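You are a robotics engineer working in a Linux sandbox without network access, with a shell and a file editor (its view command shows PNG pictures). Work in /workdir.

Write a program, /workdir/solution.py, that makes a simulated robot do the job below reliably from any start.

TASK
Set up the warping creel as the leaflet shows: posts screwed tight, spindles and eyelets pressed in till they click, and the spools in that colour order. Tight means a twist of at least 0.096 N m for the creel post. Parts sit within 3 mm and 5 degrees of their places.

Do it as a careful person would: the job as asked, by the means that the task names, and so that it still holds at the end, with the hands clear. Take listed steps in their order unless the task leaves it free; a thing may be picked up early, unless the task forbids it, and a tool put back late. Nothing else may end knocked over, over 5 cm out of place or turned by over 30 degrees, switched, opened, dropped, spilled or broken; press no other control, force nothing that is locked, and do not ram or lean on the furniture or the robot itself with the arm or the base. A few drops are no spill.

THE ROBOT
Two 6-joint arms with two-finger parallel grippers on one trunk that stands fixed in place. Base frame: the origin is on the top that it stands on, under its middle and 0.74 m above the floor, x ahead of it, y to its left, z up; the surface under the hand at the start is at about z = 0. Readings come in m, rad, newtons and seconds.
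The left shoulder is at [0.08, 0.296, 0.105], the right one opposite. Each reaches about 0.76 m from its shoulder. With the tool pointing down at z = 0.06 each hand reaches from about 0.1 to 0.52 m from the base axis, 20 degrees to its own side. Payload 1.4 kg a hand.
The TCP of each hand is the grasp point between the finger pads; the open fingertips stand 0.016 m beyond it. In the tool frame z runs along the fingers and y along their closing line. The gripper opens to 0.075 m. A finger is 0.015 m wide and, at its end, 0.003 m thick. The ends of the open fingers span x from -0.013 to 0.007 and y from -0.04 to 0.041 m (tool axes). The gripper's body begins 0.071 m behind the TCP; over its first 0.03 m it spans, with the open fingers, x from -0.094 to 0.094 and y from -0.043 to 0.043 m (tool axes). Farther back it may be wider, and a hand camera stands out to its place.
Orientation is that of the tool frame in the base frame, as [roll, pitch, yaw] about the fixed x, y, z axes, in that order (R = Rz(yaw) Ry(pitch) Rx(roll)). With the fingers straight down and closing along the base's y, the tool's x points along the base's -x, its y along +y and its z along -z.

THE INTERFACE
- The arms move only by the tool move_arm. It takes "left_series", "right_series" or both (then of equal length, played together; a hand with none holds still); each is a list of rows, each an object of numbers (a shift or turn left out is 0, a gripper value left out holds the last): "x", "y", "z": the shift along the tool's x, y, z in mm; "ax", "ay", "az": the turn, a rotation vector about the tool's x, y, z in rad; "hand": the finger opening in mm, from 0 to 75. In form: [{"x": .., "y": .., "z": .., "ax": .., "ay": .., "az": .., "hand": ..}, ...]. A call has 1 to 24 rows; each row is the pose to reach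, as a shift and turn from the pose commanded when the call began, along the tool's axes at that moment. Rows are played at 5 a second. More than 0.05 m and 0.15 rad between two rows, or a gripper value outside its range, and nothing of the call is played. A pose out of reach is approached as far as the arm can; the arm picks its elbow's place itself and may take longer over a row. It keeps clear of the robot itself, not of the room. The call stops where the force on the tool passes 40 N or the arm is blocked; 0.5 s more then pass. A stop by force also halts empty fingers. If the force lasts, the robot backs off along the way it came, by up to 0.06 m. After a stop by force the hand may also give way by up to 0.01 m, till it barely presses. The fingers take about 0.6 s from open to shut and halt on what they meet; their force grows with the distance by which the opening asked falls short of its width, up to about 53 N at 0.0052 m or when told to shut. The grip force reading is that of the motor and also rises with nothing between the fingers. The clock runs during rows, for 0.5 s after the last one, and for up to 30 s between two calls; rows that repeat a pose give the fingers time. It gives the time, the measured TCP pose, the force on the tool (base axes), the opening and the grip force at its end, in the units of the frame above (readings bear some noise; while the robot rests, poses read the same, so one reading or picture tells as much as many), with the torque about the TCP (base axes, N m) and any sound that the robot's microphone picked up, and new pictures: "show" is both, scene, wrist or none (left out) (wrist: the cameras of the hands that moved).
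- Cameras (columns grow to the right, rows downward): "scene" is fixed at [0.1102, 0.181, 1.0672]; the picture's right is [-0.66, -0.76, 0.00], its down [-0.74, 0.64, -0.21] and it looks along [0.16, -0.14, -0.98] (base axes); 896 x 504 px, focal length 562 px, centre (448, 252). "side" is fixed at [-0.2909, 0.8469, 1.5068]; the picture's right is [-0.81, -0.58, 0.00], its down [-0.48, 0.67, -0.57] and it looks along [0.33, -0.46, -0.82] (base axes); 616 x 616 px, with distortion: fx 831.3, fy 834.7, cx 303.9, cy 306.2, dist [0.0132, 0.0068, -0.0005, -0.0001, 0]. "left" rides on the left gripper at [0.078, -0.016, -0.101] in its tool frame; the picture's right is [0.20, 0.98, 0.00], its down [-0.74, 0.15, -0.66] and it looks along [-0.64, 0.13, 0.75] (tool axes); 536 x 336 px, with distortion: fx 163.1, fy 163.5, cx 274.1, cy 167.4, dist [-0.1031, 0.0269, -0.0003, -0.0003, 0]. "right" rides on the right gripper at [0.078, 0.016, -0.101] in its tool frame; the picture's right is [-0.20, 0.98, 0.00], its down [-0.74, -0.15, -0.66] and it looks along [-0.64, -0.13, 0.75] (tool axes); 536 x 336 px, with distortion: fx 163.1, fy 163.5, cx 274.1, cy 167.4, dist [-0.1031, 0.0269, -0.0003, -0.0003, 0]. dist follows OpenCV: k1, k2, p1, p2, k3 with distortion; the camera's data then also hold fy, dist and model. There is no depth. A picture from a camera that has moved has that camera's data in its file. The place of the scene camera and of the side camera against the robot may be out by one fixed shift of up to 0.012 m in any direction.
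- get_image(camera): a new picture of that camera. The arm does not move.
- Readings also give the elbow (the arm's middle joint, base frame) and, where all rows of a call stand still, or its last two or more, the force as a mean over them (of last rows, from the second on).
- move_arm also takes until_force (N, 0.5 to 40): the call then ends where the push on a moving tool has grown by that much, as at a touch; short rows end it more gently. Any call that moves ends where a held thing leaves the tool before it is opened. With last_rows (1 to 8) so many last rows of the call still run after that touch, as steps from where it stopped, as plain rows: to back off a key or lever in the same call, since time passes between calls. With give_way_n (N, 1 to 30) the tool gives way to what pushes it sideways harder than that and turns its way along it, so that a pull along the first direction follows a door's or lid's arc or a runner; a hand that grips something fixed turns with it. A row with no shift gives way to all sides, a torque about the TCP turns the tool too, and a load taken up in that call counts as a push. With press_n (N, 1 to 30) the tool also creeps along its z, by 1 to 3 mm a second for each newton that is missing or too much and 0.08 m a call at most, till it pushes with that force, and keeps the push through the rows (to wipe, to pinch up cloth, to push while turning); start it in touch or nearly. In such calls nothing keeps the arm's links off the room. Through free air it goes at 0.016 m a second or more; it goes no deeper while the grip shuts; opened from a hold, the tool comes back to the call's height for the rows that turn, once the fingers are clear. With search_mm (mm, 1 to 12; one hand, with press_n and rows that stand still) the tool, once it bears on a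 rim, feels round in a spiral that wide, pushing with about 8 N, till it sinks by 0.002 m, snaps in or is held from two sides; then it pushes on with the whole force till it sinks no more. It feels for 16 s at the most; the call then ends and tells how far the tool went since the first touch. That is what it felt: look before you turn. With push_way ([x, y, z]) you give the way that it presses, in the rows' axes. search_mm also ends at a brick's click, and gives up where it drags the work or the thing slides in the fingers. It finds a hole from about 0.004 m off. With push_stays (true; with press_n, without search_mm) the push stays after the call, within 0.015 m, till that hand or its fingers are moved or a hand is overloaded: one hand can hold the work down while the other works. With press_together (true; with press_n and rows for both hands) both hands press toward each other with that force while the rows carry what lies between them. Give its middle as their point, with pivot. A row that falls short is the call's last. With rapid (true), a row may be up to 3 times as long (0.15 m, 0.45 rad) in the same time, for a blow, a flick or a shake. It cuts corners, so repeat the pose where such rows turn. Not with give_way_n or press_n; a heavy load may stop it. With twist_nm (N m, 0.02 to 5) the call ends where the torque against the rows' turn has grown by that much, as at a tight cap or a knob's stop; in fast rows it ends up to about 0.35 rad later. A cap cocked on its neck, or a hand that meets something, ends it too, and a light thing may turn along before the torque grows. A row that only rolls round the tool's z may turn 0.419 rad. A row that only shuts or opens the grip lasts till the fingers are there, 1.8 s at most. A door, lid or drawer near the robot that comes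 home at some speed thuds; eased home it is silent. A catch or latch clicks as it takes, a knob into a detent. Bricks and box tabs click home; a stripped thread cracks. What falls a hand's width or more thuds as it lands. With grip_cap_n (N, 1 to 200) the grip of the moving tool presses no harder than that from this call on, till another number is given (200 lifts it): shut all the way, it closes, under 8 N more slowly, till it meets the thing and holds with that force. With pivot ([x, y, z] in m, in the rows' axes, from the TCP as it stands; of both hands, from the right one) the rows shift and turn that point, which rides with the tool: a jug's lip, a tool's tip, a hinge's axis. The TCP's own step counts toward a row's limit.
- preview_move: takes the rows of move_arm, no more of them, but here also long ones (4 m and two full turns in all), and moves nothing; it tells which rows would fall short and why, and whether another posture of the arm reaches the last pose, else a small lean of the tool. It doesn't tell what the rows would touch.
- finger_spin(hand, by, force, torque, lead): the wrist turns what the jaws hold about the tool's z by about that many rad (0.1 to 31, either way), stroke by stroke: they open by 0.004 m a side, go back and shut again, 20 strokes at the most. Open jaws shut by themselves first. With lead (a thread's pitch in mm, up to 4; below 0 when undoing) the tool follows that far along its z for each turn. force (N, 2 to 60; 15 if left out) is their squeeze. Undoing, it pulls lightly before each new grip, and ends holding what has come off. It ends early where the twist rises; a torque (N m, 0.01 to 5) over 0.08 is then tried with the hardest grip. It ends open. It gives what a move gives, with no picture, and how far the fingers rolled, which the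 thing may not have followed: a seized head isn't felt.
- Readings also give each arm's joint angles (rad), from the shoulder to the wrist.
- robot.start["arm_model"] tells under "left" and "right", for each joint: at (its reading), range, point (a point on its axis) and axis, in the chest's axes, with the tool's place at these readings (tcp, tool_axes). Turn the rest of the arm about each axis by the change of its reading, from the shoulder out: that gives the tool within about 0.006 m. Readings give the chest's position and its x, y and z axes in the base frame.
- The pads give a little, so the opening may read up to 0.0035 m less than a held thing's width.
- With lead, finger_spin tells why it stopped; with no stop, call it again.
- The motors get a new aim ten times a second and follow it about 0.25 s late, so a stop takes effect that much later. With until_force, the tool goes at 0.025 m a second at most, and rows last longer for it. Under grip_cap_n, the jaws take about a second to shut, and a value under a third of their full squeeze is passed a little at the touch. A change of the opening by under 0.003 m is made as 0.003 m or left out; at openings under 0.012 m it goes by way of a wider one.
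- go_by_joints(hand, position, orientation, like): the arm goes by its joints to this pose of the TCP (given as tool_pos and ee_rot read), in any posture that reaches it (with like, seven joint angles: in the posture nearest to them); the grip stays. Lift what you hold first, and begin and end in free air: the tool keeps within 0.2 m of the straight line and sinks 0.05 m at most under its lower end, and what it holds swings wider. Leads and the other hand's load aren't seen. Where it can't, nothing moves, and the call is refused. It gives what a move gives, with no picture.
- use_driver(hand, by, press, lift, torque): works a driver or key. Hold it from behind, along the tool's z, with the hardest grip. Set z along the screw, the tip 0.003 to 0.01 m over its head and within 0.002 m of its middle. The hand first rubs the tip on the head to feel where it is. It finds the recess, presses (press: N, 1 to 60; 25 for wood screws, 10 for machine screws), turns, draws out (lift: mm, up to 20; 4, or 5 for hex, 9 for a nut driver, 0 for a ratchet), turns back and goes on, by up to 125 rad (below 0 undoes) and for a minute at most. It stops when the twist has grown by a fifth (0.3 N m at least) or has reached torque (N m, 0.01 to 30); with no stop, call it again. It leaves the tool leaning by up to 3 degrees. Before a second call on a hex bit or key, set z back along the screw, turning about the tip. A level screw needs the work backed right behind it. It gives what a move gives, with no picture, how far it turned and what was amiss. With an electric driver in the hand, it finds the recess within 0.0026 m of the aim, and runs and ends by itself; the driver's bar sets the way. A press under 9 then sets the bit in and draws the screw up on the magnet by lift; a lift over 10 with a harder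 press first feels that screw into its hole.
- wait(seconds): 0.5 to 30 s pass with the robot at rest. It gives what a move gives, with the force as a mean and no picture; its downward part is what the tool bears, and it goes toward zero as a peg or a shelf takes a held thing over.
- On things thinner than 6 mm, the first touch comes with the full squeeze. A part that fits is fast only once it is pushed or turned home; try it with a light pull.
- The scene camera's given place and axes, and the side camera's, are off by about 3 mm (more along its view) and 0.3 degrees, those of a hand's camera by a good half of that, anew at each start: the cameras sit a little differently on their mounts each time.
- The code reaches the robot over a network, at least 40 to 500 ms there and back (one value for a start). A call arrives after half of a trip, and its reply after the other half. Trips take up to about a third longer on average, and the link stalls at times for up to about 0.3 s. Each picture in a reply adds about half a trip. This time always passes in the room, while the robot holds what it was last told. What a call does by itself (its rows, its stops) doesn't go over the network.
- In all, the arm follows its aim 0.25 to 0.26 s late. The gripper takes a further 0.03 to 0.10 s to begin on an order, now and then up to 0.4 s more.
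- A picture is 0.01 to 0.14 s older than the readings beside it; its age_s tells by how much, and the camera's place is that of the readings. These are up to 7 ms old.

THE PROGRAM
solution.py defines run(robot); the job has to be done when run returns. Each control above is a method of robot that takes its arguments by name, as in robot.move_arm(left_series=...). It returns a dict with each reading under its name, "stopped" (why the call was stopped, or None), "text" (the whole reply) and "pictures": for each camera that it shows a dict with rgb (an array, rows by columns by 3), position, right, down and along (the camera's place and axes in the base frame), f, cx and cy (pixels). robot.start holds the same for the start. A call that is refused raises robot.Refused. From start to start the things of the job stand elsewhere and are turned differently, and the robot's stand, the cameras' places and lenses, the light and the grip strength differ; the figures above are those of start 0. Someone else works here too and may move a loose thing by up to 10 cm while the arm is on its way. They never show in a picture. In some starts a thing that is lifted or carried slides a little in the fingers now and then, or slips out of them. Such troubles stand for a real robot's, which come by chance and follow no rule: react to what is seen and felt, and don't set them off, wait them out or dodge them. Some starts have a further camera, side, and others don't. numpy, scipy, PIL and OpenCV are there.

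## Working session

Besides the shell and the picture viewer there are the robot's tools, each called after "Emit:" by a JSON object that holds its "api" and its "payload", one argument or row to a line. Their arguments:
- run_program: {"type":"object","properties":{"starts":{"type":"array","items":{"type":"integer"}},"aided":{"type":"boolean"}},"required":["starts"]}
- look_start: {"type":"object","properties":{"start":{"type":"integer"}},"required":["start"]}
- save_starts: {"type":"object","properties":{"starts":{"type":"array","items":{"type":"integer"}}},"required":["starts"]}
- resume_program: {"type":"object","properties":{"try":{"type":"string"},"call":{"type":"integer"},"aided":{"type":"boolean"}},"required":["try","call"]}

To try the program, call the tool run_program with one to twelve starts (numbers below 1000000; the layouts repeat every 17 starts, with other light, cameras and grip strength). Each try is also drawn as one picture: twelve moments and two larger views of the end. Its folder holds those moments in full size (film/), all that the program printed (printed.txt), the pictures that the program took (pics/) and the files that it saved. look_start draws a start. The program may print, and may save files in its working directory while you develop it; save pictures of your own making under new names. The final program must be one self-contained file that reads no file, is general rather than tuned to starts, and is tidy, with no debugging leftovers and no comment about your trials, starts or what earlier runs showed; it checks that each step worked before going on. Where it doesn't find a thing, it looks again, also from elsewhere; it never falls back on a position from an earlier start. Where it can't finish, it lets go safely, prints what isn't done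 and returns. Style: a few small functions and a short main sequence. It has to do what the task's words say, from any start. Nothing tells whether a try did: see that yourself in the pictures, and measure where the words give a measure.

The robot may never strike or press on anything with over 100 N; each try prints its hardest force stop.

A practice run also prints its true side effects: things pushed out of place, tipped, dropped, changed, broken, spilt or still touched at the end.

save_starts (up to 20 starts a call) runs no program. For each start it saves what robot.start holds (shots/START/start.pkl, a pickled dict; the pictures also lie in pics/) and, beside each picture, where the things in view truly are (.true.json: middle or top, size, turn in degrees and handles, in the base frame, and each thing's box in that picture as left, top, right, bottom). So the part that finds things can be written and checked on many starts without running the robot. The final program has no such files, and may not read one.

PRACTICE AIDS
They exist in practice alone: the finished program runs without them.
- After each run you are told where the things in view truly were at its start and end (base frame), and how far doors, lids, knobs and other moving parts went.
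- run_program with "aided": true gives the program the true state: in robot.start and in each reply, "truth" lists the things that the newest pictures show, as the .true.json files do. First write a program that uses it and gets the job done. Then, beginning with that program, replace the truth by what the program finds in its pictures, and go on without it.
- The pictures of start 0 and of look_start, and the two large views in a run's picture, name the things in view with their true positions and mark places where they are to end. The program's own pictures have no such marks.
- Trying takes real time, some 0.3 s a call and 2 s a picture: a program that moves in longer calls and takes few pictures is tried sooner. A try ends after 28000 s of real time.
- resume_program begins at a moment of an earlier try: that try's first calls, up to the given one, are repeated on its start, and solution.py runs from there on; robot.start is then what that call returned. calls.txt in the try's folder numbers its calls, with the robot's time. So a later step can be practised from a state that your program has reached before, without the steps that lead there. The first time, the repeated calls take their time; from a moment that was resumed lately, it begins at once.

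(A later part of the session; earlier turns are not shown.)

```bash
cd /workdir; cat src/c_track.py
```

```text
from b_shape import *

# ---------------------------------------------------------------- the model of the work place


def spread(*values):
    """Standard deviations of a pose: three in mm, three in degrees."""
    return np.array(values) * np.repeat([MM, DEG], 3)


class Node:
    """A pose, given against a parent, whose uncertainty the world keeps; a thing if it has a kind."""

    def __init__(self, world, local=None, sigma=(0,) * 6, parent=None, kind=None):
        self.world, self.parent, self.kind, self.shape = world, parent, kind, SHAPES.get(kind)
        self.known, self.local, self.trust, self.tries = local is not None, np.eye(4) if local is None else local, 0, 0
        self.slots = world.enrol(self, sigma)

    @property
    def pose(self):
        return self.local if self.parent is None else self.parent.pose @ self.local

    def shift(self, step):
        self.local = self.local @ pose(step[:3], step[3:])

    def sensitivity(self):
        """Twist of the node, in its own axes, for each of its unknowns."""
        return np.eye(6)

    def lineage(self):
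        return [self] + (self.parent.lineage() if self.parent else [])

    def place(self, where, sigma, parent=None, axes=None):
        """Start anew at this pose in the world, now riding on parent; sigma holds about the frame axes."""
        self.parent, self.local = parent, where if parent is None else inv(parent.pose) @ where
        self.known, self.trust = True, 0
        self.world.forget(self, 0, np.zeros(6))
        self.world.doubt(self, sigma, where if axes is None else axes)


class World:
    """All nodes, with one covariance of their errors: a Kalman filter that is fed with edges from pictures."""

    def __init__(self):
        self.nodes, self.cov = [], np.zeros((0, 0))

    @property
    def things(self):
        return [node for node in self.nodes if node.shape and node.known]

    @property
    def seen(self):
        return [thing for thing in self.things if thing.shape.seen]

    def enrol(self, node, sigma):
        start, n = len(self.cov), len(sigma)
        self.nodes.append(node)
        self.cov = np.pad(self.cov, (0, n))
        self.cov[start:, start:] = np.diag(np.square(sigma))
        return np.arange(start, start + n)

    def forget(self, node, keep, sigma):
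        """Scale what is known of a node's error by keep and add fresh doubt."""
        self.cov[node.slots] *= keep
        self.cov[:, node.slots] *= keep
        self.cov[node.slots, node.slots] += np.square(sigma)

    def doubt(self, node, sigma, axes):
        """Add doubt about a node's pose that holds along and about the axes of a frame."""
        m = inv(node.pose) @ axes
        turn = m[:3, :3]
        root = np.block([[turn, np.cross(m[:3, 3], turn.T).T], [np.zeros((3, 3)), turn]]) * sigma
        self.cov[np.ix_(node.slots, node.slots)] += root @ root.T

    def jacobian(self, node, points, directions):
        """How far points fixed to a node move along the directions, for each unknown."""
        rows = np.zeros((len(points), len(self.cov)))
        for link in node.lineage() if node else []:
            m = link.pose
            moment = np.cross(points - m[:3, 3], directions)
            rows[:, link.slots] = np.hstack([directions @ m[:3, :3], moment @ m[:3, :3]]) @ link.sensitivity()
        return rows

    def shift(self, step):
        for node in self.nodes:
            node.shift(step[node.slots])

    def cast(self, eye, rays, skin=0.0):
        """Distance and colour of the first thing that each ray meets."""
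        with np.errstate(divide='ignore'):
            depth = np.where(rays[:, 2] < 0, -(eye[2] + skin) / rays[:, 2], np.inf)
        colour = np.where(depth < 0.9, COLOUR['table'], COLOUR['unknown'])
        for thing in self.seen:
            m = thing.pose
            start, ways = (eye - m[:3, 3]) @ m[:3, :3], rays @ m[:3, :3]
            entry = thing.shape.entry(start, ways, skin)
            nearer = entry < depth
            steel = start[2] + entry[nearer] * ways[nearer, 2] < thing.shape.steel_below
            colour[nearer], depth[nearer] = np.where(steel, COLOUR['steel'], thing.shape.colour), entry[nearer]
        return depth, colour

    def state(self):
        return self.cov.copy(), [(node, dict(vars(node))) for node in self.nodes]

    def restore(self, state):
        self.cov = state[0].copy()
        for node, values in state[1]:
            vars(node).update(values)

    def descend(self, view, things, moved, widths):
        """From a first step on, move all nodes till the edges of the things lie on those in the view."""
        after = self.cov
        self.shift(moved)
        for width in widths:
            edges = Edges(self, view.follow(), things).search(int(2.5 * width + 1))
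            for _ in range(4):
                points = edges.points()
                miss, trust = edges.match(edges.offsets(points), width)
                rows, weight = edges.jacobian(points), trust * edges.share / max(0.6 * width, 0.5) ** 2
                information = rows.T @ (rows * weight[:, None])
                after = np.linalg.solve(np.eye(len(moved)) + self.cov @ information, self.cov)
                step = after @ (rows.T @ (weight * miss) + information @ moved) - moved
                self.shift(step)
                view.follow()
                moved = moved + step
        self.cov = (after + after.T) / 2
        return Edges(self, view, things).tally()

    def first_steps(self, view, things):
        """A few steps, drawn from the present doubt, that bring most edges near those in the view."""
        edges, (values, vectors) = Edges(self, view, things), np.linalg.eigh(self.cov)
        draws = np.random.default_rng(0).normal(size=(2500, len(values))) @ (1.4 * vectors * np.sqrt(np.maximum(values, 0))).T
        offsets = draws @ edges.jacobian(edges.points()).T
        doubt = np.sqrt(np.square(offsets).mean()) if offsets.size else 0
        if doubt < 2.5:
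            return []
        edges.search(int(min(3 * doubt, 45)), 8)
        merit = np.array([edges.match(row, 0.3 * doubt)[1] @ edges.share for row in offsets])
        steps = []
        for _ in range(4):
            steps.append(draws[merit.argmax()])
            merit[np.square(offsets - offsets[merit.argmax()]).mean(1) < (0.4 * doubt) ** 2] = 0
        return steps

    def attempt(self, view, things):
        """The tally of the best fit that some first steps lead to, and the state that it would leave."""
        before, steps, tries = self.state(), self.first_steps(view, things), []
        for step in [np.zeros(len(self.cov))] + steps:
            tries.append((self.descend(view, things, step, (6, 3, 1.5, 0.7) if steps else (3, 1.5, 0.7)), self.state()))
            self.restore(before)
        view.follow()
        return max(tries, key=lambda one: one[0].sum(0) @ [-0.2, 1])

    def fit(self, view, things, suspect=None):
        """Bring the model into line with a view, if it can be; gives for each thing its outline expected and shown.

        Things that the view doesn't show where they should be are given to suspect, which may add doubt for a second try."""
        before = self.state()
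        tally, after = self.attempt(view, things)
        astray = tally @ [-0.3, 1] < -2
        if suspect and any([suspect(thing) for thing in itertools.compress(things, astray)]):
            second = self.attempt(view, things)
            if (second[0] - tally).sum(0) @ [-0.2, 1] > 5 and (second[0][astray] @ [-0.35, 1]).max() > 4.5:
                log('   rescued', [(t.kind, a, b) for t, a, b in zip(things, tally, second[0]) if a @ [-0.3, 1] < -2])
                tally, after = second
        view.fitted = np.maximum(tally @ [-0.3, 1], -2).sum() > 3
        self.restore(after if view.fitted else before)
        view.follow()
        return dict(zip(things, tally))


class View:
    """One picture, taken by the camera at a node."""

    def __init__(self, picture, camera, mask=None):
        self.rgb, self.camera = picture['rgb'], camera
        self.log = np.log(self.rgb.astype(np.float32) + 12)
        self.focal = np.array([picture['f'], picture.get('fy', picture['f'])])
        self.centre = np.array([picture['cx'], picture['cy']]) - 0.5
        self.dist = np.array(picture.get('dist', np.zeros(5)), float)
        self.mask = np.zeros(self.rgb.shape[:2], np.uint8) if mask is None else mask
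        self.pose, self.fitted = camera.pose, False

    def follow(self):
        if self.camera:
            self.pose = self.camera.pose
        return self

    @cached_property
    def cast(self):
        """The colour of the light, judged by the green table."""
        green = self.log[..., 1] > np.maximum(self.log[..., 0], self.log[..., 2]) + 0.03
        green = cv2.erode((green & (self.mask == 0)).astype(np.uint8), np.ones((9, 9))) > 0
        return np.median(self.log[green], 0) - LEVELS[COLOUR['table']] if green.sum() > 200 else np.zeros(3, np.float32)

    def balanced(self):
        return cv2.GaussianBlur(self.log, (0, 0), 0.8) - self.cast

    def glare(self):
        """How nearly each pixel is washed out, from 0 to 1."""
        palest = cv2.GaussianBlur(self.rgb.min(2).astype(np.float32), (0, 0), 0.8)
        return np.clip((palest - max(np.percentile(palest, 99.9), 230)) / 25 + 1.3, 0, 1)

    def table(self):
        """The pixels that show bare table."""
        like = norm(chroma(self.balanced()) - TINTS[COLOUR['table']], axis=2) < 0.1
        return cv2.erode((like & (self.mask == 0)).astype(np.uint8), np.ones((3, 3)))

    def hide(self, balls):
        """Mask what these balls cover."""
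        size = balls[:, 3] / norm(balls[:, :3] - self.pose[:3, 3], axis=1) * self.focal[0] * 1.05 + 2.5
        for pixel, radius in zip(self.project(balls[:, :3]), size):
            if np.abs(pixel).max() < 2000:
                cv2.circle(self.mask, tuple(np.rint(pixel).astype(int)), int(radius + 0.5), 1, -1)

    def project(self, points):
        local = (points - self.pose[:3, 3]) @ self.pose[:3, :3]
        depth = np.maximum(local[..., 2], 0.25 * norm(local, axis=-1) + 1e-9)
        x, y = local[..., 0] / depth, local[..., 1] / depth
        k1, k2, p1, p2, k3 = self.dist
        r = x * x + y * y
        gain = 1 + r * (k1 + r * (k2 + r * k3))
        pixels = np.stack([x * gain + 2 * p1 * x * y + p2 * (r + 2 * x * x),
                           y * gain + p1 * (r + 2 * y * y) + 2 * p2 * x * y], -1) * self.focal + self.centre
        return np.where((local[..., 2] < depth)[..., None], -1e4, pixels)

    def rays(self, pixels):
        flat = ((pixels - self.centre) / self.focal).reshape(-1, 2)
        if flat.size:
            flat = cv2.undistortPointsIter(flat[:, None], np.eye(3), self.dist, None, None, (cv2.TERM_CRITERIA_COUNT, 25, 0))[:, 0]
        return unit(np.c_[flat, np.ones(len(flat))]) @ self.pose[:3, :3].T

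    def sample(self, image, pixels, mode=cv2.INTER_LINEAR):
        out = np.zeros(pixels.shape[:-1] + image.shape[2:], image.dtype)
        if out.size:
            maps = pixels.astype(np.float32).reshape(len(pixels), -1, 2)
            out.flat = cv2.remap(image, maps[..., 0], maps[..., 1], mode, borderMode=cv2.BORDER_REPLICATE)
        return out

    def shows(self, pixels, border=3):
        size = np.array(self.rgb.shape[1::-1])
        inside = ((pixels >= border) & (pixels < size - border)).all(-1)
        column, row = np.moveaxis(np.clip(np.rint(pixels), 0, size - 1).astype(int), -1, 0)
        return inside & (self.mask[row, column] == 0)


def chroma(log):
    """The part of a log colour that shade doesn't change."""
    return log - log.mean(-1, keepdims=True)


LEVELS = np.log(np.array(list(PALETTE.values()), np.float32) + 12)
TINTS = chroma(LEVELS)


class Edges:
    """The edge points of some things that a view should show, and the edges that it does show near them."""

    def __init__(self, world, view, things):
        self.world, self.view, self.things = world, view, things
        eye, rows, owner = view.pose[:3, 3], [], []
        for i, thing in enumerate(things):
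            m = thing.pose
            local = thing.shape.edges_from(apply(inv(m), eye))
            rows.append(np.c_[local[:, :3], apply(m, local[:, :3]), local[:, 3:6] @ m[:3, :3].T, local[:, 12]])
            owner += [i] * len(local)
        rows, owner = np.vstack(rows), np.array(owner, int)
        pixels = view.project(rows[:, 3:6])
        along = view.project(rows[:, 3:6] + MM * rows[:, 6:9]) - pixels
        keep = view.shows(pixels) & (norm(along, axis=1) > 0.08) & (norm(along, axis=1) < 9)
        sight = rows[keep, 3:6] - eye
        keep[keep] = world.cast(eye, unit(sight), 0.4 * MM)[0] > norm(sight, axis=1) - 0.2 * MM
        self.local, self.owner, self.pixels = rows[keep, :3], owner[keep], pixels[keep]
        self.normal = unit(along[keep]) @ [[0, 1], [-1, 0]]
        self.mark = rows[keep, 9].astype(int)
        self.outward = np.sign(((view.project(rows[keep, 3:6] + MM * np.cross(rows[keep, 6:9], Z)) - self.pixels)
                                * self.normal).sum(1))
        spacing = np.array([thing.shape.spacing for thing in things])[self.owner]
        self.length = norm(along[keep], axis=1) * spacing / MM
        self.share = np.clip(self.length / 6, 0.15, 1)

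    def points(self):
        out = np.zeros_like(self.local)
        for i, thing in enumerate(self.things):
            out[self.owner == i] = apply(thing.pose, self.local[self.owner == i])
        return out

    def offsets(self, points):
        """How far across its edge each point now lies from where the search began, in pixels."""
        return ((self.view.project(points) - self.pixels) * self.normal).sum(1)

    def jacobian(self, points):
        slope = np.stack([self.offsets(points + 1e-5 * axis) for axis in (X, Y, Z)], 1)
        slope = (slope - self.offsets(points)[:, None]) / 1e-5
        rows = -self.world.jacobian(self.view.camera, points, slope)
        for i, thing in enumerate(self.things):
            mine = self.owner == i
            rows[mine] += self.world.jacobian(thing, points[mine], slope[mine])
        return rows

    def search(self, reach, count=5):
        """Keep the best few edges within reach of each point, rated by strength and by the colours on their sides."""
        view, steps = self.view, np.arange(-reach - 2.5, reach + 2.6, 0.5)
        line = self.pixels[:, None] + steps[:, None] * self.normal[:, None]
        along = (self.normal @ [[0, 1], [-1, 0]])[:, None]
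        profile = sum(view.sample(view.log, line + k * along) for k in (-0.8, 0, 0.8)) / 3
        value = np.exp(profile)
        strength = norm((value[:, 6:-4] - value[:, 4:-6]), axis=2)
        change = (profile[:, 8:-2] + profile[:, 10:] - profile[:, 2:-8] - profile[:, :-10]) / 2
        contrast = norm(profile[:, 7:-3] - profile[:, 3:-7], axis=2)
        rating = contrast ** 2 / (contrast ** 2 + 0.13 ** 2) * self.colour_match(change) * view.shows(line[:, 5:-5], 1)
        before, peak, after = strength[:, :-2], strength[:, 1:-1], strength[:, 2:]
        rating = np.where((peak > before) & (peak >= after), rating[:, 1:-1], 0)
        place = steps[6:-6] + 0.25 * (after - before) / np.maximum(2 * peak - before - after, 1e-6)
        best = np.argsort(-rating, 1)[:, :count]
        self.found, self.rating = np.take_along_axis(place, best, 1), np.take_along_axis(rating, best, 1)
        return self

    def colour_match(self, change):
        eye = self.view.pose[:3, 3]
        sides = [self.world.cast(eye, self.view.rays(self.pixels + k * self.normal))[1] for k in (-1.2, 1.2)]
        for side, sign in zip(sides, (-1, 1)):
            inner = (self.mark >= 0) & (self.outward == -sign)
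            side[inner] = self.mark[inner]
        wanted = TINTS[sides[1]] - TINTS[sides[0]]
        miss = norm(chroma(change) - wanted[:, None], axis=2) / (0.13 + 0.45 * norm(wanted, axis=1))[:, None]
        match = np.exp(-0.5 * miss ** 2)
        match[(sides[0] == COLOUR['unknown']) | (sides[1] == COLOUR['unknown'])] = 0.6
        hole = self.mark == COLOUR['hole']
        match[hole] = np.clip(change[hole].mean(2) * self.outward[hole, None] / 0.3, 0, 1)
        self.share = self.share * np.where((sides[0] == sides[1]) & ~hole, 0.5, 1)
        return match

    def match(self, offsets, width):
        """For each point the miss to its likeliest edge, and how far that edge is to be trusted."""
        miss = self.found - offsets[:, None]
        trust = self.rating / (1 + (miss / np.reshape(width, (-1, 1))) ** 2) ** 2
        best = trust.argmax(1)[:, None]
        return np.take_along_axis(miss, best, 1)[:, 0], np.take_along_axis(trust, best, 1)[:, 0]

    def tally(self):
        """For each thing the length of outline that the view should show, and how much of it it does show."""
        trust = self.search(3).match(np.zeros(len(self.pixels)), 1.0)[1]
        return np.stack([np.bincount(self.owner, self.share * part, len(self.things)) for part in (1, trust)], 1)
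```

```bash
cd /workdir; cat src/c2_find.py
```

```text
from c_track import *

# ---------------------------------------------------------------- finding things in pictures

COLOURS = ('blue', 'red', 'yellow', 'white')
# The tilts at which a kind of thing may be met, each with its spread (both in degrees) and its weight.
UPRIGHT, LYING = (0, 0, 1), (90, 7, 1)
STANCES = {'leaflet': [(30, 0.3, 1)], 'post': [UPRIGHT, UPRIGHT, LYING], 'spindle': [LYING, LYING, LYING, UPRIGHT],
           'eyelet': [(90, 0.3, 1), (90, 0.3, 1), (74, 0.3, 1), (74, 0.3, 1), (80, 7, 0.85), (0, 0, 1.1), (180, 0, 0.65)],
           **dict.fromkeys(COLOURS, [UPRIGHT, UPRIGHT, LYING])}
FIELD = np.array([[-0.05, -0.65], [0.68, 1.0]])
CELL = 5 * MM
GRID = np.stack(np.meshgrid(*(np.arange(lo + CELL / 2, hi, CELL) for lo, hi in FIELD.T), [0]), -1)[:, :, 0]
RIVALS = TINTS[[COLOUR[name] for name in ('table', 'cherry', 'birch', 'china', 'blue', 'red', 'yellow')]]


def in_field(points):
    return ((points[..., :2] > FIELD[0]) & (points[..., :2] < FIELD[1])).all(-1)


def bare_table(view):
    """The cells of the grid at which a view, from steeply enough above, shows the bare table."""
    pixels, steep = view.project(GRID), unit(view.pose[:3, 3] - GRID)[..., 2] > 0.35
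    return steep & view.shows(pixels) & (view.sample(view.table(), pixels, cv2.INTER_NEAREST) > 0)


def on_map(grid, points):
    """Values of a map of the field at points."""
    size = np.array(grid.shape[::-1])
    cell = np.clip((np.nan_to_num(points[..., :2]) - FIELD[0]) / (FIELD[1] - FIELD[0]) * size, 0, size - 1).astype(int)
    return grid[cell[..., 1], cell[..., 0]]


class Ground:
    """The height of the table and of the flat things on it."""

    def __init__(self, world):
        self.heights = np.zeros(np.rint((FIELD[1] - FIELD[0]) / MM).astype(int)[::-1], np.float32)
        tops = [apply(thing.pose, [(lo[0], lo[1], hi[2]), (hi[0], lo[1], hi[2]), hi, (lo[0], hi[1], hi[2])])
                for thing in world.seen if thing.pose[2, 2] > 0.99 for lo, hi in thing.shape.boxes]
        for top in sorted((top for top in tops if top[0, 2] < 0.06), key=lambda top: top[0, 2]):
            cv2.fillConvexPoly(self.heights, np.rint((top[:, :2] - FIELD[0]) / MM).astype(np.int32), float(top[:, 2].mean()))
        self.limits = cv2.erode(self.heights, np.ones((5, 5))), cv2.dilate(self.heights, np.ones((13, 13)))

    def at(self, points):
        return on_map(self.heights, points)

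    def rest(self, shape, places):
        """Poses of a shape let down at places (x, y, yaw, tilt, perch); an upright peg is taken to stand in a hole.

        Beside a step in the ground, the perch tells how far up that step a rod lies, from 0 to 1."""
        m = pose(places[:, :3] * [1, 1, 0], Z * places[:, 2:3]) @ pose((0, 0, 0), Y * places[:, 3:4])
        if shape.rods:
            z, radius = np.array([(z, r) for z0, z1, r, _ in shape.rods for z in np.linspace(z0, z1, 5)]).T
            axis = apply(m, z[:, None] * Z)
            low, high = ((on_map(limit, axis) + radius * np.abs(np.sin(places[:, 3:4])) - axis[..., 2]).max(1) for limit in self.limits)
            m[:, 2, 3] = low + places[:, 4].clip(0, 1) * (high - low)
        m[:, 2, 3] = np.where(np.cos(places[:, 3]) > 0.8, self.at(places), m[:, 2, 3])
        return m


def barred(world):
    """The cells of the grid that the robot or the wall stands on."""
    return np.any([thing.shape.distance(apply(inv(thing.pose), GRID + 0.02 * Z)) < 0
                   for thing in world.things if thing.kind in ('foot', 'mast', 'wall')], 0)


def clutter_gap(world, ground):
    """A map of the signed distance from whatever is large and is neither bare table nor a known thing."""
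    eye = np.array([0.3, 0.2, 50])
    covered = world.cast(eye, unit(GRID - eye).reshape(-1, 3))[0].reshape(world.bare.shape) < norm(GRID - eye, axis=2) - MM
    other = ~(world.bare | covered | barred(world) | (ground.at(GRID) > 0))
    large, stout = (cv2.morphologyEx(other.astype(np.uint8), cv2.MORPH_OPEN, cv2.getStructuringElement(cv2.MORPH_ELLIPSE, (n, n)))
                    for n in (13, 7))
    for _ in range(4):
        large = cv2.dilate(large, np.ones((3, 3))) & stout
    return (cv2.distanceTransform(1 - large, cv2.DIST_L2, 3) - cv2.distanceTransform(large, cv2.DIST_L2, 3)) * CELL


class Clues:
    """The edges of a view that the known things don't account for, next to pixels of a shape's colour."""

    def __init__(self, world, view, shape):
        self.view, self.shape, size = view, shape, view.mask.shape[::-1]
        grid = np.stack(np.meshgrid(*(np.arange(1.5, n, 4) for n in size)), -1)
        rays = view.rays(grid)
        depth, colour = world.cast(view.pose[:3, 3], rays)
        depth = np.minimum(depth, 9)
        self.depth, within, paper = (cv2.resize(a.reshape(grid.shape[:2]).astype(np.float32), size) for a in
                                     (depth, in_field(view.pose[:3, 3] + rays * depth[:, None]), colour == COLOUR['label']))
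        self.known = view.mask | (paper > 0.1)
        self.explain(world, world.seen)
        self.table, bare, smooth = np.zeros_like(view.mask), view.table() * (within > 0.5), view.balanced()
        if bare.any():
            cv2.fillConvexPoly(self.table, cv2.convexHull(cv2.findNonZero(bare)), 1)
        self.table = cv2.dilate(self.table, np.ones((25, 25))) * (within > 0.5)
        tint, light = chroma(smooth), smooth.mean(2) - LEVELS[shape.colour].mean()
        own, *others = (np.square(tint - each) @ np.ones(3, np.float32) for each in (TINTS[shape.colour], *RIVALS))
        vivid = float(norm(TINTS[shape.colour]))
        keenness = 0.5 if shape.rods else 0.25
        self.likeness = np.exp(-keenness * (own / (0.13 + 0.3 * vivid) ** 2 + np.maximum(own - np.min(others, 0), 0) / 0.2 ** 2
                                            + np.minimum(light + 0.45, 0) ** 2 / (0.15 + 0.8 * vivid) ** 2)) * (paper < 0.1)
        self.relief, self.glare = self.likeness, view.glare()
        if shape.colour == COLOUR['china']:
            self.likeness = np.maximum(self.likeness, self.glare * (paper < 0.1))
            self.relief = self.likeness * (1 + 3 * np.maximum(cv2.GaussianBlur(view.log[..., 2], (0, 0), 0.5) - 5.2, 0))
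        dx, dy = (cv2.Scharr(view.log, -1, *order) / 32 for order in ((1, 0), (0, 1)))
        field = np.stack([(dx * dx - dy * dy).sum(2), 2 * (dx * dy).sum(2)], -1) / ((dx * dx + dy * dy).sum(2) + 0.07 ** 2)[..., None]
        field *= (cv2.dilate(self.likeness, np.ones((5, 5))) * (self.known == 0))[..., None]
        self.field, self.blur = field, None

    def explain(self, world, things):
        """Rule out the edges of these things as clues."""
        if things:
            edges = Edges(world, self.view, things)
            for pixel, normal, length in zip(edges.pixels, edges.normal, edges.length):
                ends = np.rint(pixel + np.outer([-0.6, 0.6], normal[::-1] * [1, -1]) * length).astype(int)
                cv2.line(self.known, tuple(ends[0]), tuple(ends[1]), 1, 2)

    def blurred(self, blur):
        if blur != self.blur:
            self.blur, self.soft = blur, np.clip(cv2.GaussianBlur(self.field, (0, 0), blur) * (0.75 + 0.6 * blur), -1, 1)
        return self.soft

    def sees(self, points, pixels):
        behind = norm(points - self.view.pose[:3, 3], axis=-1) - self.view.sample(self.depth, pixels)
        return self.view.shows(pixels) & (behind < 0.008)

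    def filling(self, poses):
        """For each pose how many points of the core the view should show, and how many have the right colour."""
        points = apply(poses, self.shape.core)
        pixels = self.view.project(points)
        shown = self.sees(points, pixels)
        return np.stack([shown.sum(1), (shown * np.minimum(2 * self.view.sample(self.likeness, pixels), 1)).sum(1)])

    def support(self, poses, blur):
        """For each pose the length of outline that the view should show, and how much of it it does show."""
        view, rows, out = self.view, self.shape.sketch, np.zeros((2, len(poses)))
        inside = view.shows(view.project(apply(poses, rows[::9, :3]))).any(1)
        poses = poses[inside]
        eye = np.einsum('nji,nj->ni', poses[:, :3, :3], view.pose[:3, 3] - poses[:, :3, 3])
        if self.shape.rods:
            poses, eye = poses @ about_z(np.arctan2(eye[:, 1], eye[:, 0])), np.c_[norm(eye[:, :2], axis=1), 0 * eye[:, 0], eye[:, 2]]
        sight = eye[:, None] - rows[:, :3]
        faces = np.stack([(sight * rows[:, 6:9]).sum(2), (sight * rows[:, 9:12]).sum(2)]) / norm(sight, axis=2)
        facing = (faces.max(0) > 0.12) * np.where((faces.min(0) > 0.2) & bool(self.shape.rods), 0.4, 1)
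        points = apply(poses, rows[:, :3])
        pixels = view.project(points)
        along = view.project(apply(poses, rows[:, :3] + rows[:, 3:6])) - pixels
        length = norm(along, axis=2) + 1e-6
        c, s = np.moveaxis(along, -1, 0) / length
        field, fresh = view.sample(self.blurred(blur), pixels), view.sample(self.known, pixels, cv2.INTER_NEAREST) == 0
        response = field[..., 0] * (s * s - c * c) - field[..., 1] * 2 * c * s
        if self.shape.rods:
            across = unit(view.project(apply(poses, rows[:, :3] + MM * (rows[:, 6:9] + rows[:, 9:12]))) - pixels) * (0.8 + blur)
            step = view.sample(self.relief, pixels - across) - view.sample(self.relief, pixels + across)
            response = np.maximum(response, np.minimum(1.3 * step, 1) - 0.2)
            facing = facing * (1 - 0.7 * view.sample(self.glare, pixels + across) * (1 - np.maximum(response, 0)))
        weight = facing * self.sees(points, pixels) * np.minimum(length, 6) / 6
        out[:, inside] = (weight * np.where(fresh, 1, 0.5)).sum(1), (weight * fresh * response).sum(1)
        return out

    def guesses(self, ground, stances, rng, n):
        """Places, with the spread and weight of their stance, at which a piece of the outline lies on an edge of the view."""
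        view, field = self.view, self.blurred(1.5)
        odds = (np.square(field).sum(2) * self.table).ravel().astype(float) + 1e-12
        row, column = np.unravel_index(rng.choice(len(odds), n, p=odds / odds.sum()), self.table.shape)
        pixels, angle = np.c_[column, row].astype(float), np.arctan2(*field[row, column].T[::-1]) / 2 + np.pi / 2
        rays, beside = (r / np.maximum(-r[:, 2:], 0.05) for r in (view.rays(pixels), view.rays(pixels + heading(angle)[:, :2])))
        tilt, sway, weight = (np.array(stances)[rng.integers(len(stances), size=n)] * [DEG, DEG, 1]).T
        tilt = tilt + sway * rng.normal(size=n)
        piece = self.shape.sketch[rng.integers(len(self.shape.sketch), size=n)]
        tangent = np.einsum('nij,nj->ni', pose((0, 0, 0), Y * tilt[:, None])[:, :3, :3], piece[:, 3:6])
        yaw = np.arctan2(*(beside - rays).T[1::-1]) - np.arctan2(*tangent.T[1::-1]) + np.pi * rng.integers(2, size=n)
        places = np.c_[view.pose[:2, 3] + rays[:, :2] * view.pose[2, 3], yaw, tilt, rng.uniform(-0.3, 0.7, n), sway, weight]
        for _ in range(2):
            points = apply(ground.rest(self.shape, places), piece[:, None, :3])[:, 0]
            places[:, :2] += view.pose[:2, 3] + rays[:, :2] * (view.pose[2, 3] - points[:, 2:]) - points[:, :2]
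        return places


class Search:
    """A search in some views for things of a kind that aren't yet known."""

    def __init__(self, world, views, kind, keep=48):
        self.world, self.shape, self.ground, self.stances = world, SHAPES[kind], Ground(world), STANCES.get(kind, [UPRIGHT])
        self.clues = [Clues(world, view, self.shape) for view in views]
        self.plain = np.clip(clutter_gap(world, self.ground) / 0.035, 0.15, 1) * ~barred(world)
        self.rng, (lo, hi) = world.rng, self.shape.bounds
        self.ends, self.size = np.array([lo, hi]) * (Z if self.shape.rods else 1), norm(hi - lo)
        seeds = []
        for clue in self.clues:
            places = clue.guesses(self.ground, self.stances, self.rng, 3000 if self.shape.rods else 6000)
            seeds.append(self.choose(places, keep, 1.5, [clue]))
        self.places = np.vstack(seeds)
        for blur, step, share in ((3, 5, 2), (3, 3.5, 1), (1.5, 2.5, 1), (1.5, 1.5, 0.7), (0.7, 1, 0.5), (0.7, 0.5, 0.5)):
            self.places = self.choose(self.places, int(share * keep), blur)
            for _ in range(3):
                self.places = self.improved(self.places, blur, step * MM)

    def odds(self, poses):
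        """A peg is unlikely to stand upright where the ground is too low to have a hole."""
        return np.where((poses[..., 2, 2] > 0.8) & (poses[..., 2, 3] < 0.02) & (self.ends[0, 2] < 0), 0.3, 1)

    def support(self, places, blur, clues=None):
        poses = self.ground.rest(self.shape, places)
        support = sum(clue.support(poses, blur) for clue in clues or self.clues)
        if self.shape.rods:
            shown, right = sum(clue.filling(poses) for clue in self.clues)
            support[1] *= (0.3 + 0.7 * right / (shown + 1)) * on_map(self.plain, places) * places[:, 6] * self.odds(poses)
        for shape, spot in self.world.phantoms:
            support[1, norm(apply(poses, self.ends).mean(1) - spot, axis=1) < 0.2 * self.size] *= 0.7 if shape is self.shape else 1
        return support

    def merit(self, places, *arguments):
        return np.where(in_field(places), [-0.25, 1] @ self.support(places, *arguments), -np.inf)

    def choose(self, places, n, *arguments):
        """The best places, no two of them alike."""
        marks, chosen = apply(self.ground.rest(self.shape, places), self.ends), []
        for i in np.argsort(-self.merit(places, *arguments))[:12 * n]:
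            if len(chosen) < n and (norm(marks[chosen] - marks[i], axis=2).max(1) > 0.008 + 0.08 * self.size).all():
                chosen.append(i)
        return places[chosen]

    def improved(self, places, blur, step, n=8):
        tries, rng = np.repeat(places[:, None], n, 1), self.rng
        slide = heading(tries[:, 1, 2] + np.pi / 2 * rng.integers(2, size=len(tries)))[:, :2]
        tries[:, 1, :2] += slide * rng.normal(size=(len(tries), 1)) * 0.15 * self.size
        moves = rng.normal(size=tries.shape) * step * (np.arange(n) > 1)[:, None]
        tries[..., :3] += moves[..., :3] * [1, 1, 1.5 / self.size]
        tries[..., 3] += moves[..., 3] * 200 * tries[..., 5]
        tries[..., 4] = (tries[..., 4] + moves[..., 4] * 120).clip(0, 1)
        return tries[np.arange(len(tries)), self.merit(np.vstack(tries), blur).reshape(-1, n).argmax(1)]

    def rivals(self, where, n=24):
        """For each stance the best pose about this one, and the stance's weight."""
        for tilt, sway, weight in sorted(set(self.stances)):
            yaw, middle = np.arange(n) * 2 * np.pi / n, apply(where, self.ends.mean(0))
            spots = middle - heading(yaw) * np.sin(tilt * DEG) * self.ends.mean(0)[2]
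            places = np.c_[spots[:, :2], yaw, np.tile([tilt * DEG, 0.3, sway * DEG, weight], (n, 1))]
            for blur, step in [(1.5, 2)] * 3 + [(0.7, 1)] * 3 + [(0.7, 0.5)] * 2:
                places = self.improved(places, blur, step * MM)
            rival = self.ground.rest(self.shape, places)[self.merit(places, 0.7).argmax()]
            yield rival, weight * self.odds(rival)

    def best(self):
        """The likeliest pose that is left, with the outline that the views should show of it and do show."""
        for clue in self.clues:
            clue.explain(self.world, [thing for thing in self.world.things if thing.shape is self.shape])
        poses, merit = self.ground.rest(self.shape, self.places), self.merit(self.places, 0.7)
        for thing in self.world.seen if self.shape.rods else []:
            merit[(thing.shape.distance(apply(inv(thing.pose) @ poses, self.shape.core[-3:])) < -MM).any(1)] = -np.inf
        i = merit.argmax()
        return poses[i], *self.support(self.places[i:i + 1], 0.7)[:, 0] * np.isfinite(merit[i])
```

```bash
cd /workdir; cat src/d_arm.py src/e_plan.py
```

```text
from c2_find import *

# ---------------------------------------------------------------- the arms

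MASSES = ((1, (0, 0, 0.13), 1.2), (2, (0.12, 0, 0.055), 1.0), (3, (0.06, 0, 0.05), 0.47), (4, (0, 0, 0), 0.4),
          (5, (0.06, 0, -0.013), 0.5))
FRICTION = np.array([0.25, 0.55, 0.55, 0.42, 0.38, 0.4]) * DEG
# How far each joint trails its aim by friction and for a N m of weight, and how well that is known beforehand.
LAG = np.c_[FRICTION, np.array([0, 0, -0.05, 0.1, -0.5, 0]) * DEG]
LAG_DOUBT = np.c_[0.2 * FRICTION, np.array([0.01, 0.03, 0.04, 0.3, 0.8, 0.8]) * DEG]
STIFFNESS, RUN_UP = np.array([80, 80, 80, 10, 10, 10]), 1.2 * DEG
# An arm's unknowns: shift and turn of its foot, and for each joint its offset, its give for a N m and its play.
ARM_MEAN = np.r_[spread(5, 0, -1, 0, -0.3, 0), np.array([0, 0, 0, 0.5, 0, 0, 0, .05, .06, .8, 1.2, 1, .2, .05, 0, 0, 0, 0]) * DEG]
ARM_DOUBT = np.r_[spread(12, 8, 5, .5, .6, .6), np.array([.8, .8, .8, 2.5, 1.6, 1.6, 0, .05, .06, .4, .6, .6, .1, .05, .05, .1, .1, .1]) * DEG]
HAND_DOUBT = spread(0.6, 0.6, 0.6, 0.17, 0.17, 0.17)


def joint_moments(frames, point, force):
    """Moment about each joint of a force at a point."""
    return np.stack([(np.cross(point - m[..., :3, 3], force) * (m[..., :3, :3] @ axis)).sum(-1)
                     for m, axis in zip(frames, AXES)], -1)


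def weight_moments(frames):
    return sum(joint_moments(frames, frames[i][..., :3, :3] @ centre + frames[i][..., :3, 3], -9.81 * mass * Z)
               * (np.arange(6) <= i) for i, centre, mass in MASSES)


def between(a, b, step, turn):
    """Poses on the straight way from a to b, no more than a step and a turn apart."""
    move = twist(inv(a) @ b)
    n = int(max(norm(move[:3]) / step, norm(move[3:]) / turn)) + 1
    share = np.arange(1, n + 1)[:, None] / n
    return a @ pose(share * move[:3], share * move[3:])


def picture_pose(picture):
    return frame(picture['position'], picture['right'], picture['along'])


class Arm(Node):
    """An arm: where its tool truly is for a posture as read, and the moves that take it to a posture."""

    def __init__(self, world, robot, side):
        super().__init__(world, np.eye(4), ARM_DOUBT)
        self.robot, self.side, self.error, self.held, self.clicks = robot, side, ARM_MEAN.copy(), None, 0
        self.hand, self.plinth = Node(world, np.eye(4), HAND_DOUBT, self), Node(world, np.eye(4), kind='foot')
        self.aim, self.adrift, self.shunned = self.reading(robot.start), False, []
        self.lag, self.lag_cov = LAG.copy(), np.square(LAG_DOUBT)[:, None] * np.eye(2)
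        self.q, self.slack, self.way = inverse(self.aim, side), np.zeros(6), np.zeros(6)
        self.camera = Node(world, inv(self.aim) @ picture_pose(robot.start['pictures'][side]),
                           spread(1.5, 1.5, 1.5, 0.2, 0.2, 0.2), self.hand)
        self.read(robot.start)

    @property
    def other(self):
        return next(arm for arm in self.world.arms if arm is not self)

    def reading(self, reply):
        return pose(reply[self.side + '_tool_pos'], Rotation.from_euler('xyz', reply[self.side + '_ee_rot']).as_rotvec())

    def read(self, reply):
        q = inverse(self.reading(reply), self.side)
        keep = np.exp(-norm(q - self.q) / 0.6)
        self.world.forget(self.hand, keep, HAND_DOUBT * np.sqrt(1 - keep ** 2))
        self.hand.local = pose(*np.split(keep * twist(self.hand.local), 2))
        self.slack = np.clip(self.slack + (q - self.q) / (0.2 * DEG), -1, 1)
        self.q, self.reply, self.opening = q, reply, reply[self.side + '_opening']
        self.strain = np.nan_to_num(inverse(self.aim, self.side) - q)
        self.force = np.array(reply.get(self.side + '_mean force', reply[self.side + '_wrist_force']))
        self.shift(0)

    def foot(self):
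        return pose(SHOULDER[self.side] + self.error[:3], self.error[3:6]) @ pose(-SHOULDER[self.side])

    def bend(self, q, load=0):
        """How far the joints truly stand from their readings."""
        offset, give, play = self.error[6:].reshape(3, 6)
        return offset + give * (weight_moments(link_frames(q, self.side)) + load) - play * self.slack

    def frames(self, q, load=0):
        """True frames of the links and the tool at postures q."""
        foot = self.foot()
        return [foot @ m for m in link_frames(q + self.bend(q, load), self.side)]

    def tool(self, q):
        return self.frames(q)[-1] @ self.hand.local

    def posture(self, tool):
        """Joint readings that truly put the tool at these poses; NaN where out of reach."""
        real = inverse(inv(self.foot()) @ tool @ inv(self.hand.local), self.side)
        return real - self.bend(np.nan_to_num(real) - self.error[6:12])

    def shift(self, step):
        self.error = self.error + step
        self.links = self.frames(self.q, STIFFNESS * (np.clip(self.strain, -1.5 * FRICTION, 1.5 * FRICTION) - self.strain))
        self.local, self.plinth.local = self.links[-1], self.foot() @ pose(SHOULDER[self.side] * [1, 1, 0])

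    def sensitivity(self):
        turn, tcp = self.local[:3, :3], self.local[:3, 3]
        axes = [*np.eye(3), *(m[:3, :3] @ axis for m, axis in zip(self.links, AXES))]
        points = [SHOULDER[self.side]] * 3 + [m[:3, 3] for m in self.links]
        turns = np.array([np.r_[np.cross(a, tcp - p) @ turn, a @ turn] for a, p in zip(axes, points)]).T
        joints = turns[:, 3:]
        return np.hstack([np.vstack([turn.T, np.zeros((3, 3))]), turns,
                          joints * weight_moments(self.links), -joints * self.slack])

    def balls(self, q, opening=None):
        """Centres (for each posture) and radii of the balls that fill the hand and the links."""
        frames = self.frames(q)
        groups = [(frames[-1], hand_balls(self.side, self.opening if opening is None else opening))]
        groups += [(frames[i], balls) for i, balls in LINK_BALLS.items()]
        return (np.concatenate([apply(m, balls[:, :3]) for m, balls in groups], -2),
                np.concatenate([balls[:, 3] for _, balls in groups]))

    def call(self, aims, opening=None, **options):
        """Play up to 24 aims for the tool, as read; tells whether all were played."""
        steps = [twist(inv(self.aim) @ m) * np.repeat([1000, 1], 3) for m in aims]
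        grip = {} if opening is None else {'hand': float(np.clip(opening / MM, 0, 75))}
        rows = [dict(zip(('x', 'y', 'z', 'ax', 'ay', 'az'), step.tolist()), **grip) for step in steps]
        reply = self.robot.move_arm(**{self.side + '_series': rows}, **options)
        self.clicks += 'snap' in reply['text'] or 'click' in reply['text']
        whole = not reply['stopped'] and 'out of reach' not in reply['text']
        self.aim = aims[-1] if whole else self.reading(reply)
        for arm in self.world.arms:
            arm.adrift |= not whole
            arm.read(reply)
        return whole

    def take_aim(self):
        """After a stop the robot's aim is not known exactly: give it a new one, the pose at which the arm stands."""
        position, orientation, like = (list(self.reply[self.side + name]) for name in ('_tool_pos', '_ee_rot', '_joint angles'))
        try:
            reply = self.robot.go_by_joints(hand=self.side, position=position, orientation=orientation, like=like)
        except self.robot.Refused:
            return
        self.aim, self.adrift = self.reading(self.reply), bool(reply['stopped'])
        self.read(reply)

    def burdens(self, q):
        return np.c_[self.way, weight_moments(link_frames(q, self.side))]

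    def learn(self, moved):
        """Note how far the joints that have just moved freely trail their aims."""
        burdens = self.burdens(self.q)
        reach = np.einsum('jab,jb->ja', self.lag_cov, burdens) * (np.abs(moved) > 2 * DEG)[:, None]
        gain = reach / ((reach * burdens).sum(1) + (0.4 * DEG) ** 2)[:, None]
        self.lag = self.lag + gain * (self.strain - (self.lag * burdens).sum(1))[:, None]
        self.lag_cov = self.lag_cov - gain[:, :, None] * reach[:, None]

    def play(self, postures, opening=None, rest=1, **options):
        """Go through postures, aiming beyond each by what friction, weight and play hold back."""
        aims = []
        for before, q in zip([self.q, *postures], postures):
            self.way = np.clip(self.way + (q - before) / (0.12 * DEG), -1, 1)
            beyond = (self.lag * self.burdens(q)).sum(1) + self.error[18:] * (self.way - self.slack)
            aims.append(forward(np.clip(q + beyond, LOW + 0.003, HIGH - 0.003), self.side))
        return self.steer(aims + aims[-1:] * rest, opening, **options)

    def steer(self, aims, opening=None, **options):
        """Play any number of aims, with rows put between those that lie too far apart."""
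        if self.adrift:
            self.take_aim()
        rows = []
        for before, aim in zip([self.aim, *aims], aims):
            rows += list(between(before, aim, 0.045, 0.14))
        return all(self.call(rows[i:i + 24], opening, **options) for i in range(0, len(rows), 24))

    def move(self, tool, step=12 * MM):
        """Take the tool straight to a true pose; tells whether it could."""
        postures = self.line(tool, step)
        return bool((joint_room(postures) > 0).all()) and self.play(postures)

    def creep(self, tool):
        """Take the tool to a true pose by a slow run-up from above, long enough for every joint to come unstuck."""
        goal, above = self.posture(np.array([tool, pose(8 * MM * Z) @ tool]))
        raising = np.sign(joint_moments(link_frames(goal, self.side), tool[:3, 3], Z) + 1e-3)
        start = np.where(np.abs(above - goal) > RUN_UP, above, goal + RUN_UP * raising).clip(LOW + 0.01, HIGH - 0.01)
        return min(joint_room(goal), joint_room(start)) > 0 and self.play(
            [*self.sweep(self.q, start, 12 * MM), *np.linspace(start, goal, 5)])

    def grip(self, opening, force=200):
        return self.call([self.aim] * (6 if opening == 0 else 3), opening, grip_cap_n=force)

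    def sweep(self, a, b, step=35 * MM):
        """Postures from a to b, close enough together to be rows."""
        fine = np.linspace(a, b, 41)
        m = forward(fine, self.side)
        turn = Rotation.from_matrix(np.swapaxes(m[:-1, :3, :3], 1, 2) @ m[1:, :3, :3]).magnitude()
        cost = np.r_[0, np.cumsum(np.maximum(norm(np.diff(m[:, :3, 3], axis=0), axis=1) / step, turn / 0.115) + 1e-9)]
        return a + (b - a) * np.interp(np.linspace(0, cost[-1], int(cost[-1]) + 2)[1:], cost, np.linspace(0, 1, 41))[:, None]

    def line(self, tool, step=12 * MM):
        """Postures that take the tool straight to a true pose."""
        return self.posture(between(self.hand.pose, tool, step, 0.1))
from d_arm import *

# ---------------------------------------------------------------- keeping clear

DOWN = np.diag([-1.0, 1, -1, 1])
TRANSIT, HEAP = 25 * MM, 0.07
WEIGHTS = np.array([1, 1, 1, 0.5, 0.5, 0.25])


def ball_gap(a, a_radii, b, b_radii):
    square = (a * a).sum(-1)[..., None] + (b * b).sum(-1)[..., None, :] - 2 * a @ np.swapaxes(b, -1, -2)
    return (np.sqrt(np.maximum(square, 0)) - a_radii[:, None] - b_radii).min((-1, -2))


def solid_gap(things, centres, radii, limit=0.06):
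    """For each set of balls the least gap to the things and the table, up to a limit."""
    gaps = np.minimum(centres[..., 2] - radii, limit)
    reach = np.array([centres.reshape(-1, 3).min(0), centres.reshape(-1, 3).max(0)]) + np.outer([-1, 1], [radii.max() + limit] * 3)
    for thing in things:
        m, (lo, hi) = thing.pose, thing.shape.bounds
        if (np.abs(apply(m, (lo + hi) / 2) - reach.mean(0)) > (np.abs(m[:3, :3]) @ (hi - lo) + reach[1] - reach[0]) / 2).any():
            continue
        local = apply(inv(m), centres)
        near = np.maximum(lo - local, local - hi).max(-1) - radii < gaps
        gaps[near] = np.minimum(gaps[near], thing.shape.distance(local[near]) - np.broadcast_to(radii, near.shape)[near])
    return gaps.min(-1)


def heap_gap(world, centres, radii):
    """For each set of balls the least gap to the clutter on the table, taken as heaps with steep sides."""
    height = centres[..., 2]
    return (np.maximum(height - HEAP, (height + 2 * on_map(world.clutter, centres)) / np.sqrt(5)) - radii).min(-1)


def clearance(arm, q, opening=None, ignore=(), load=None, alone=False):
    """Least gap of the arm to anything, at postures q; load is a shape and its pose in the hand."""
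    frames, world = arm.frames(q), arm.world
    things = [thing for thing in world.things if thing not in ignore and thing is not arm.held]
    hand = hand_balls(arm.side, arm.opening if opening is None else opening)
    hand[2 * len(FINGER):, 3] += 4 * MM
    if load:
        balls = load[0].balls
        hand = np.vstack([hand, np.c_[apply(load[1], balls[:, :3]), balls[:, 3]]])
    centres, radii = apply(frames[-1], hand[:, :3]), hand[:, 3]
    links = np.concatenate([apply(frames[i], balls[:, :3]) for i, balls in LINK_BALLS.items()], -2)
    link_radii = np.concatenate([balls[:, 3] for balls in LINK_BALLS.values()])
    outer = (hand[:, 2] > -0.125) & ((np.arange(len(hand)) % 3 == 0) | (radii > 0.015))
    gaps = [solid_gap(things, centres, radii), heap_gap(world, centres, radii),
            solid_gap([thing for thing in things if thing.kind != 'foot'], links, link_radii + 10 * MM),
            ball_gap(centres[:, outer], radii[outer], links[:, :10], link_radii[:10])]
    if not alone:
        gaps.append(ball_gap(np.concatenate([centres[:, outer], links], 1), np.r_[radii[outer], link_radii] + 20 * MM,
                             *(part[::2] for part in arm.other.balls(arm.other.q))))
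    return np.min(gaps, 0)


def load_of(arm):
    return arm.held and (arm.held.shape, inv(arm.hand.pose) @ arm.held.pose)


def room(q):
    """Angle left to a joint's limit, a stretched elbow or a wrist near the shoulder's axis; negative beyond them."""
    wrist = (LINKS[1, 0] + LINKS[2, 2] * np.sin(q[..., 1]) + norm(LINKS[3]) * np.sin(q[..., 1] + q[..., 2] + 1.3306)
             + LINKS[4, 0] * np.cos(q[..., 1:4].sum(-1)))
    return np.fmin(joint_room(q), np.minimum(3 * (wrist - 0.035), q[..., 2] + 1.17))


def usable(q):
    return room(q) > 0.015


def detours(arm, start, goal):
    """Postures that a way from start to goal might pass through."""
    rng, tools = np.random.default_rng(0), []
    for m in (arm.tool(start), arm.tool(goal)):
        inward = unit((SHOULDER[arm.side] - m[:3, 3]) * [1, 1, 0])
        tools += [pose(Z * up + back * inward) @ m for up in (0.04, 0.08, 0.14, 0.2) for back in (0, 0.05)]
        tools += [m @ pose(step) for step in (-0.05 * X, 0.09 * X, -0.05 * Z, -0.09 * Z)]
    return np.vstack([np.clip(arm.posture(np.array(tools)), LOW + 0.05, HIGH - 0.05),
                      [q - up * np.array([0, 1, 0.3, 0, 0, 0]) for q in (start, goal, (start + goal) / 2) for up in (0.15, 0.3, 0.5)],
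                      start + rng.uniform(-0.2, 1.2, (60, 6)) * (goal - start) + rng.normal([0, -0.3, -0.2, 0, 0, 0], 0.25, (60, 6))])


def route(arm, goal, margin, slope):
    """Corners of a way through free air to a posture, or None; the gap kept grows by slope from both ends."""
    load, ends = load_of(arm), np.array([arm.q, goal])
    gaps, places = clearance(arm, ends, load=load), forward(ends, arm.side)

    def free(a, b):
        q = np.linspace(a, b, 3 * len(arm.sweep(a, b)) + 4)
        m = forward(q, arm.side)[:, None]
        away = norm((m - places)[..., :3, 3], axis=-1) + 0.03 * norm((m - places)[..., :3, :3], axis=(-1, -2))
        wanted = np.minimum((gaps - 4 * MM + slope * away).min(1), margin)
        return (usable(q) | (away.min(1) < 0.05)).all() and all(
            (clearance(arm, q[k::3], load=load) >= wanted[k::3]).all() for k in (1, 2, 0))

    if free(*ends):
        return [goal]
    vias = detours(arm, *ends)
    vias = vias[usable(vias)]
    points = np.vstack([ends, vias[clearance(arm, vias, load=load) > 0.6 * margin]])
    length = norm((points[:, None] - points) * WEIGHTS, axis=-1) ** 1.3 + 0.1
    checked = np.eye(len(points), dtype=bool)
    for _ in range(150):
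        way, before = [1], dijkstra(length, indices=0, return_predecessors=True)[1]
        while way[0] > 0:
            way.insert(0, before[way[0]])
        if way[0] < 0:
            break
        for a, b in zip(way, way[1:]):
            if not (checked[a, b] or free(points[a], points[b])):
                length[a, b] = length[b, a] = 0
                break
            checked[a, b] = checked[b, a] = True
        else:
            return list(points[way[1:]])
    return None


def travel(arm, goal):
    """Go through free air to a posture; tells whether the arm got there."""
    if joint_room(goal) <= 0:
        return False
    for margin, slope, step in ((TRANSIT, 0.2, 35 * MM), (0.5 * TRANSIT, 0.06, 18 * MM)):
        corners = route(arm, goal, margin, slope)
        if corners:
            rows = [q for a, b in zip([arm.q] + corners, corners) for q in (*arm.sweep(a, b, step), b)]
            last_leg = goal - [arm.q, *corners][-2]
            if not arm.play(rows):
                return False
            arm.learn(last_leg)
            return True
    return False


def set_opening(arm, opening):
    """Give the empty hand an opening, at a place that has room for it; tells whether it could."""
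    if abs(opening - arm.opening) < 2 * MM:
        return True
    places = np.vstack([arm.q, detours(arm, arm.q, arm.q)])
    gaps = np.min([clearance(arm, np.nan_to_num(places), each) for each in np.linspace(arm.opening, opening, 5)], 0)
    return (gaps[0] > 8 * MM or any(travel(arm, q) for q in places[usable(places) & (gaps > 15 * MM)][:3])) and arm.grip(opening, 30)


def effort(arm, q):
    return norm((q - arm.q) * WEIGHTS, axis=-1)


def aloft(arm, q):
    """Which postures keep the arm well clear of what is known, and above small things that aren't."""
    centres, radii = arm.balls(q)
    return (clearance(arm, q, load=load_of(arm)) > TRANSIT) & ((centres[..., 2] - radii).min(1) > 0.045)


def hidden(arm, points, eyes):
    """For each eye the share of the points that things or the other arm hide from it."""
    (centres, radii), count = arm.other.balls(arm.other.q), 0
    for point in points:
        rays = unit(eyes - point)
        along = np.maximum(rays @ (centres - point).T, 0)
        behind_arm = np.square(centres - point).sum(1) - along ** 2 < (radii + 0.06 * along + 2 * MM) ** 2
        count = count + (behind_arm.any(1) | (arm.world.cast(point, rays)[0] < norm(eyes - point, axis=1)))
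    return count / len(points)


def viewpoints(arm, points, distances, others, sideways=False):
    """Free postures, the best first, from which the hand's camera sees points, and from another side than other eyes."""
    rng, n, target = arm.world.rng, 9000 if sideways else 1500, points[0]
    lean, away = rng.uniform(0.5, 1.55, n) if sideways else 0.7 * np.sqrt(rng.uniform(0, 1, n)), rng.uniform(*distances, n)
    eye = pose(target, heading(rng.uniform(0, 2 * np.pi, n)) * lean[:, None]) @ about_z(rng.uniform(0, 2 * np.pi, n)) @ pose(Z * away[:, None])
    aside = rng.normal([-0.4, 0, 0], [0.06, 0.3 if sideways else 0.1, 0], (n, 3))
    q = arm.posture(eye @ DOWN @ pose((0, 0, 0), aside) @ inv(arm.camera.local))
    good = np.flatnonzero(room(q) > 0.08)[:n // 12]
    good = good[[free for i in range(0, len(good), 100) for free in aloft(arm, q[good[i:i + 100]])]]
    rays = eye[good, :3, 2]
    cost = 0.2 * effort(arm, q[good]) + 4 * hidden(arm, points, eye[good, :3, 3]) + 8 * away[good] + (1 - rays[:, 2]) * (not sideways)
    for other in others:
        cost += 3 * np.maximum((0.95 if sideways else 0.45) - norm(np.cross(rays, unit(other - target)), axis=1), 0)
    return q[good[np.argsort(cost)]]
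```

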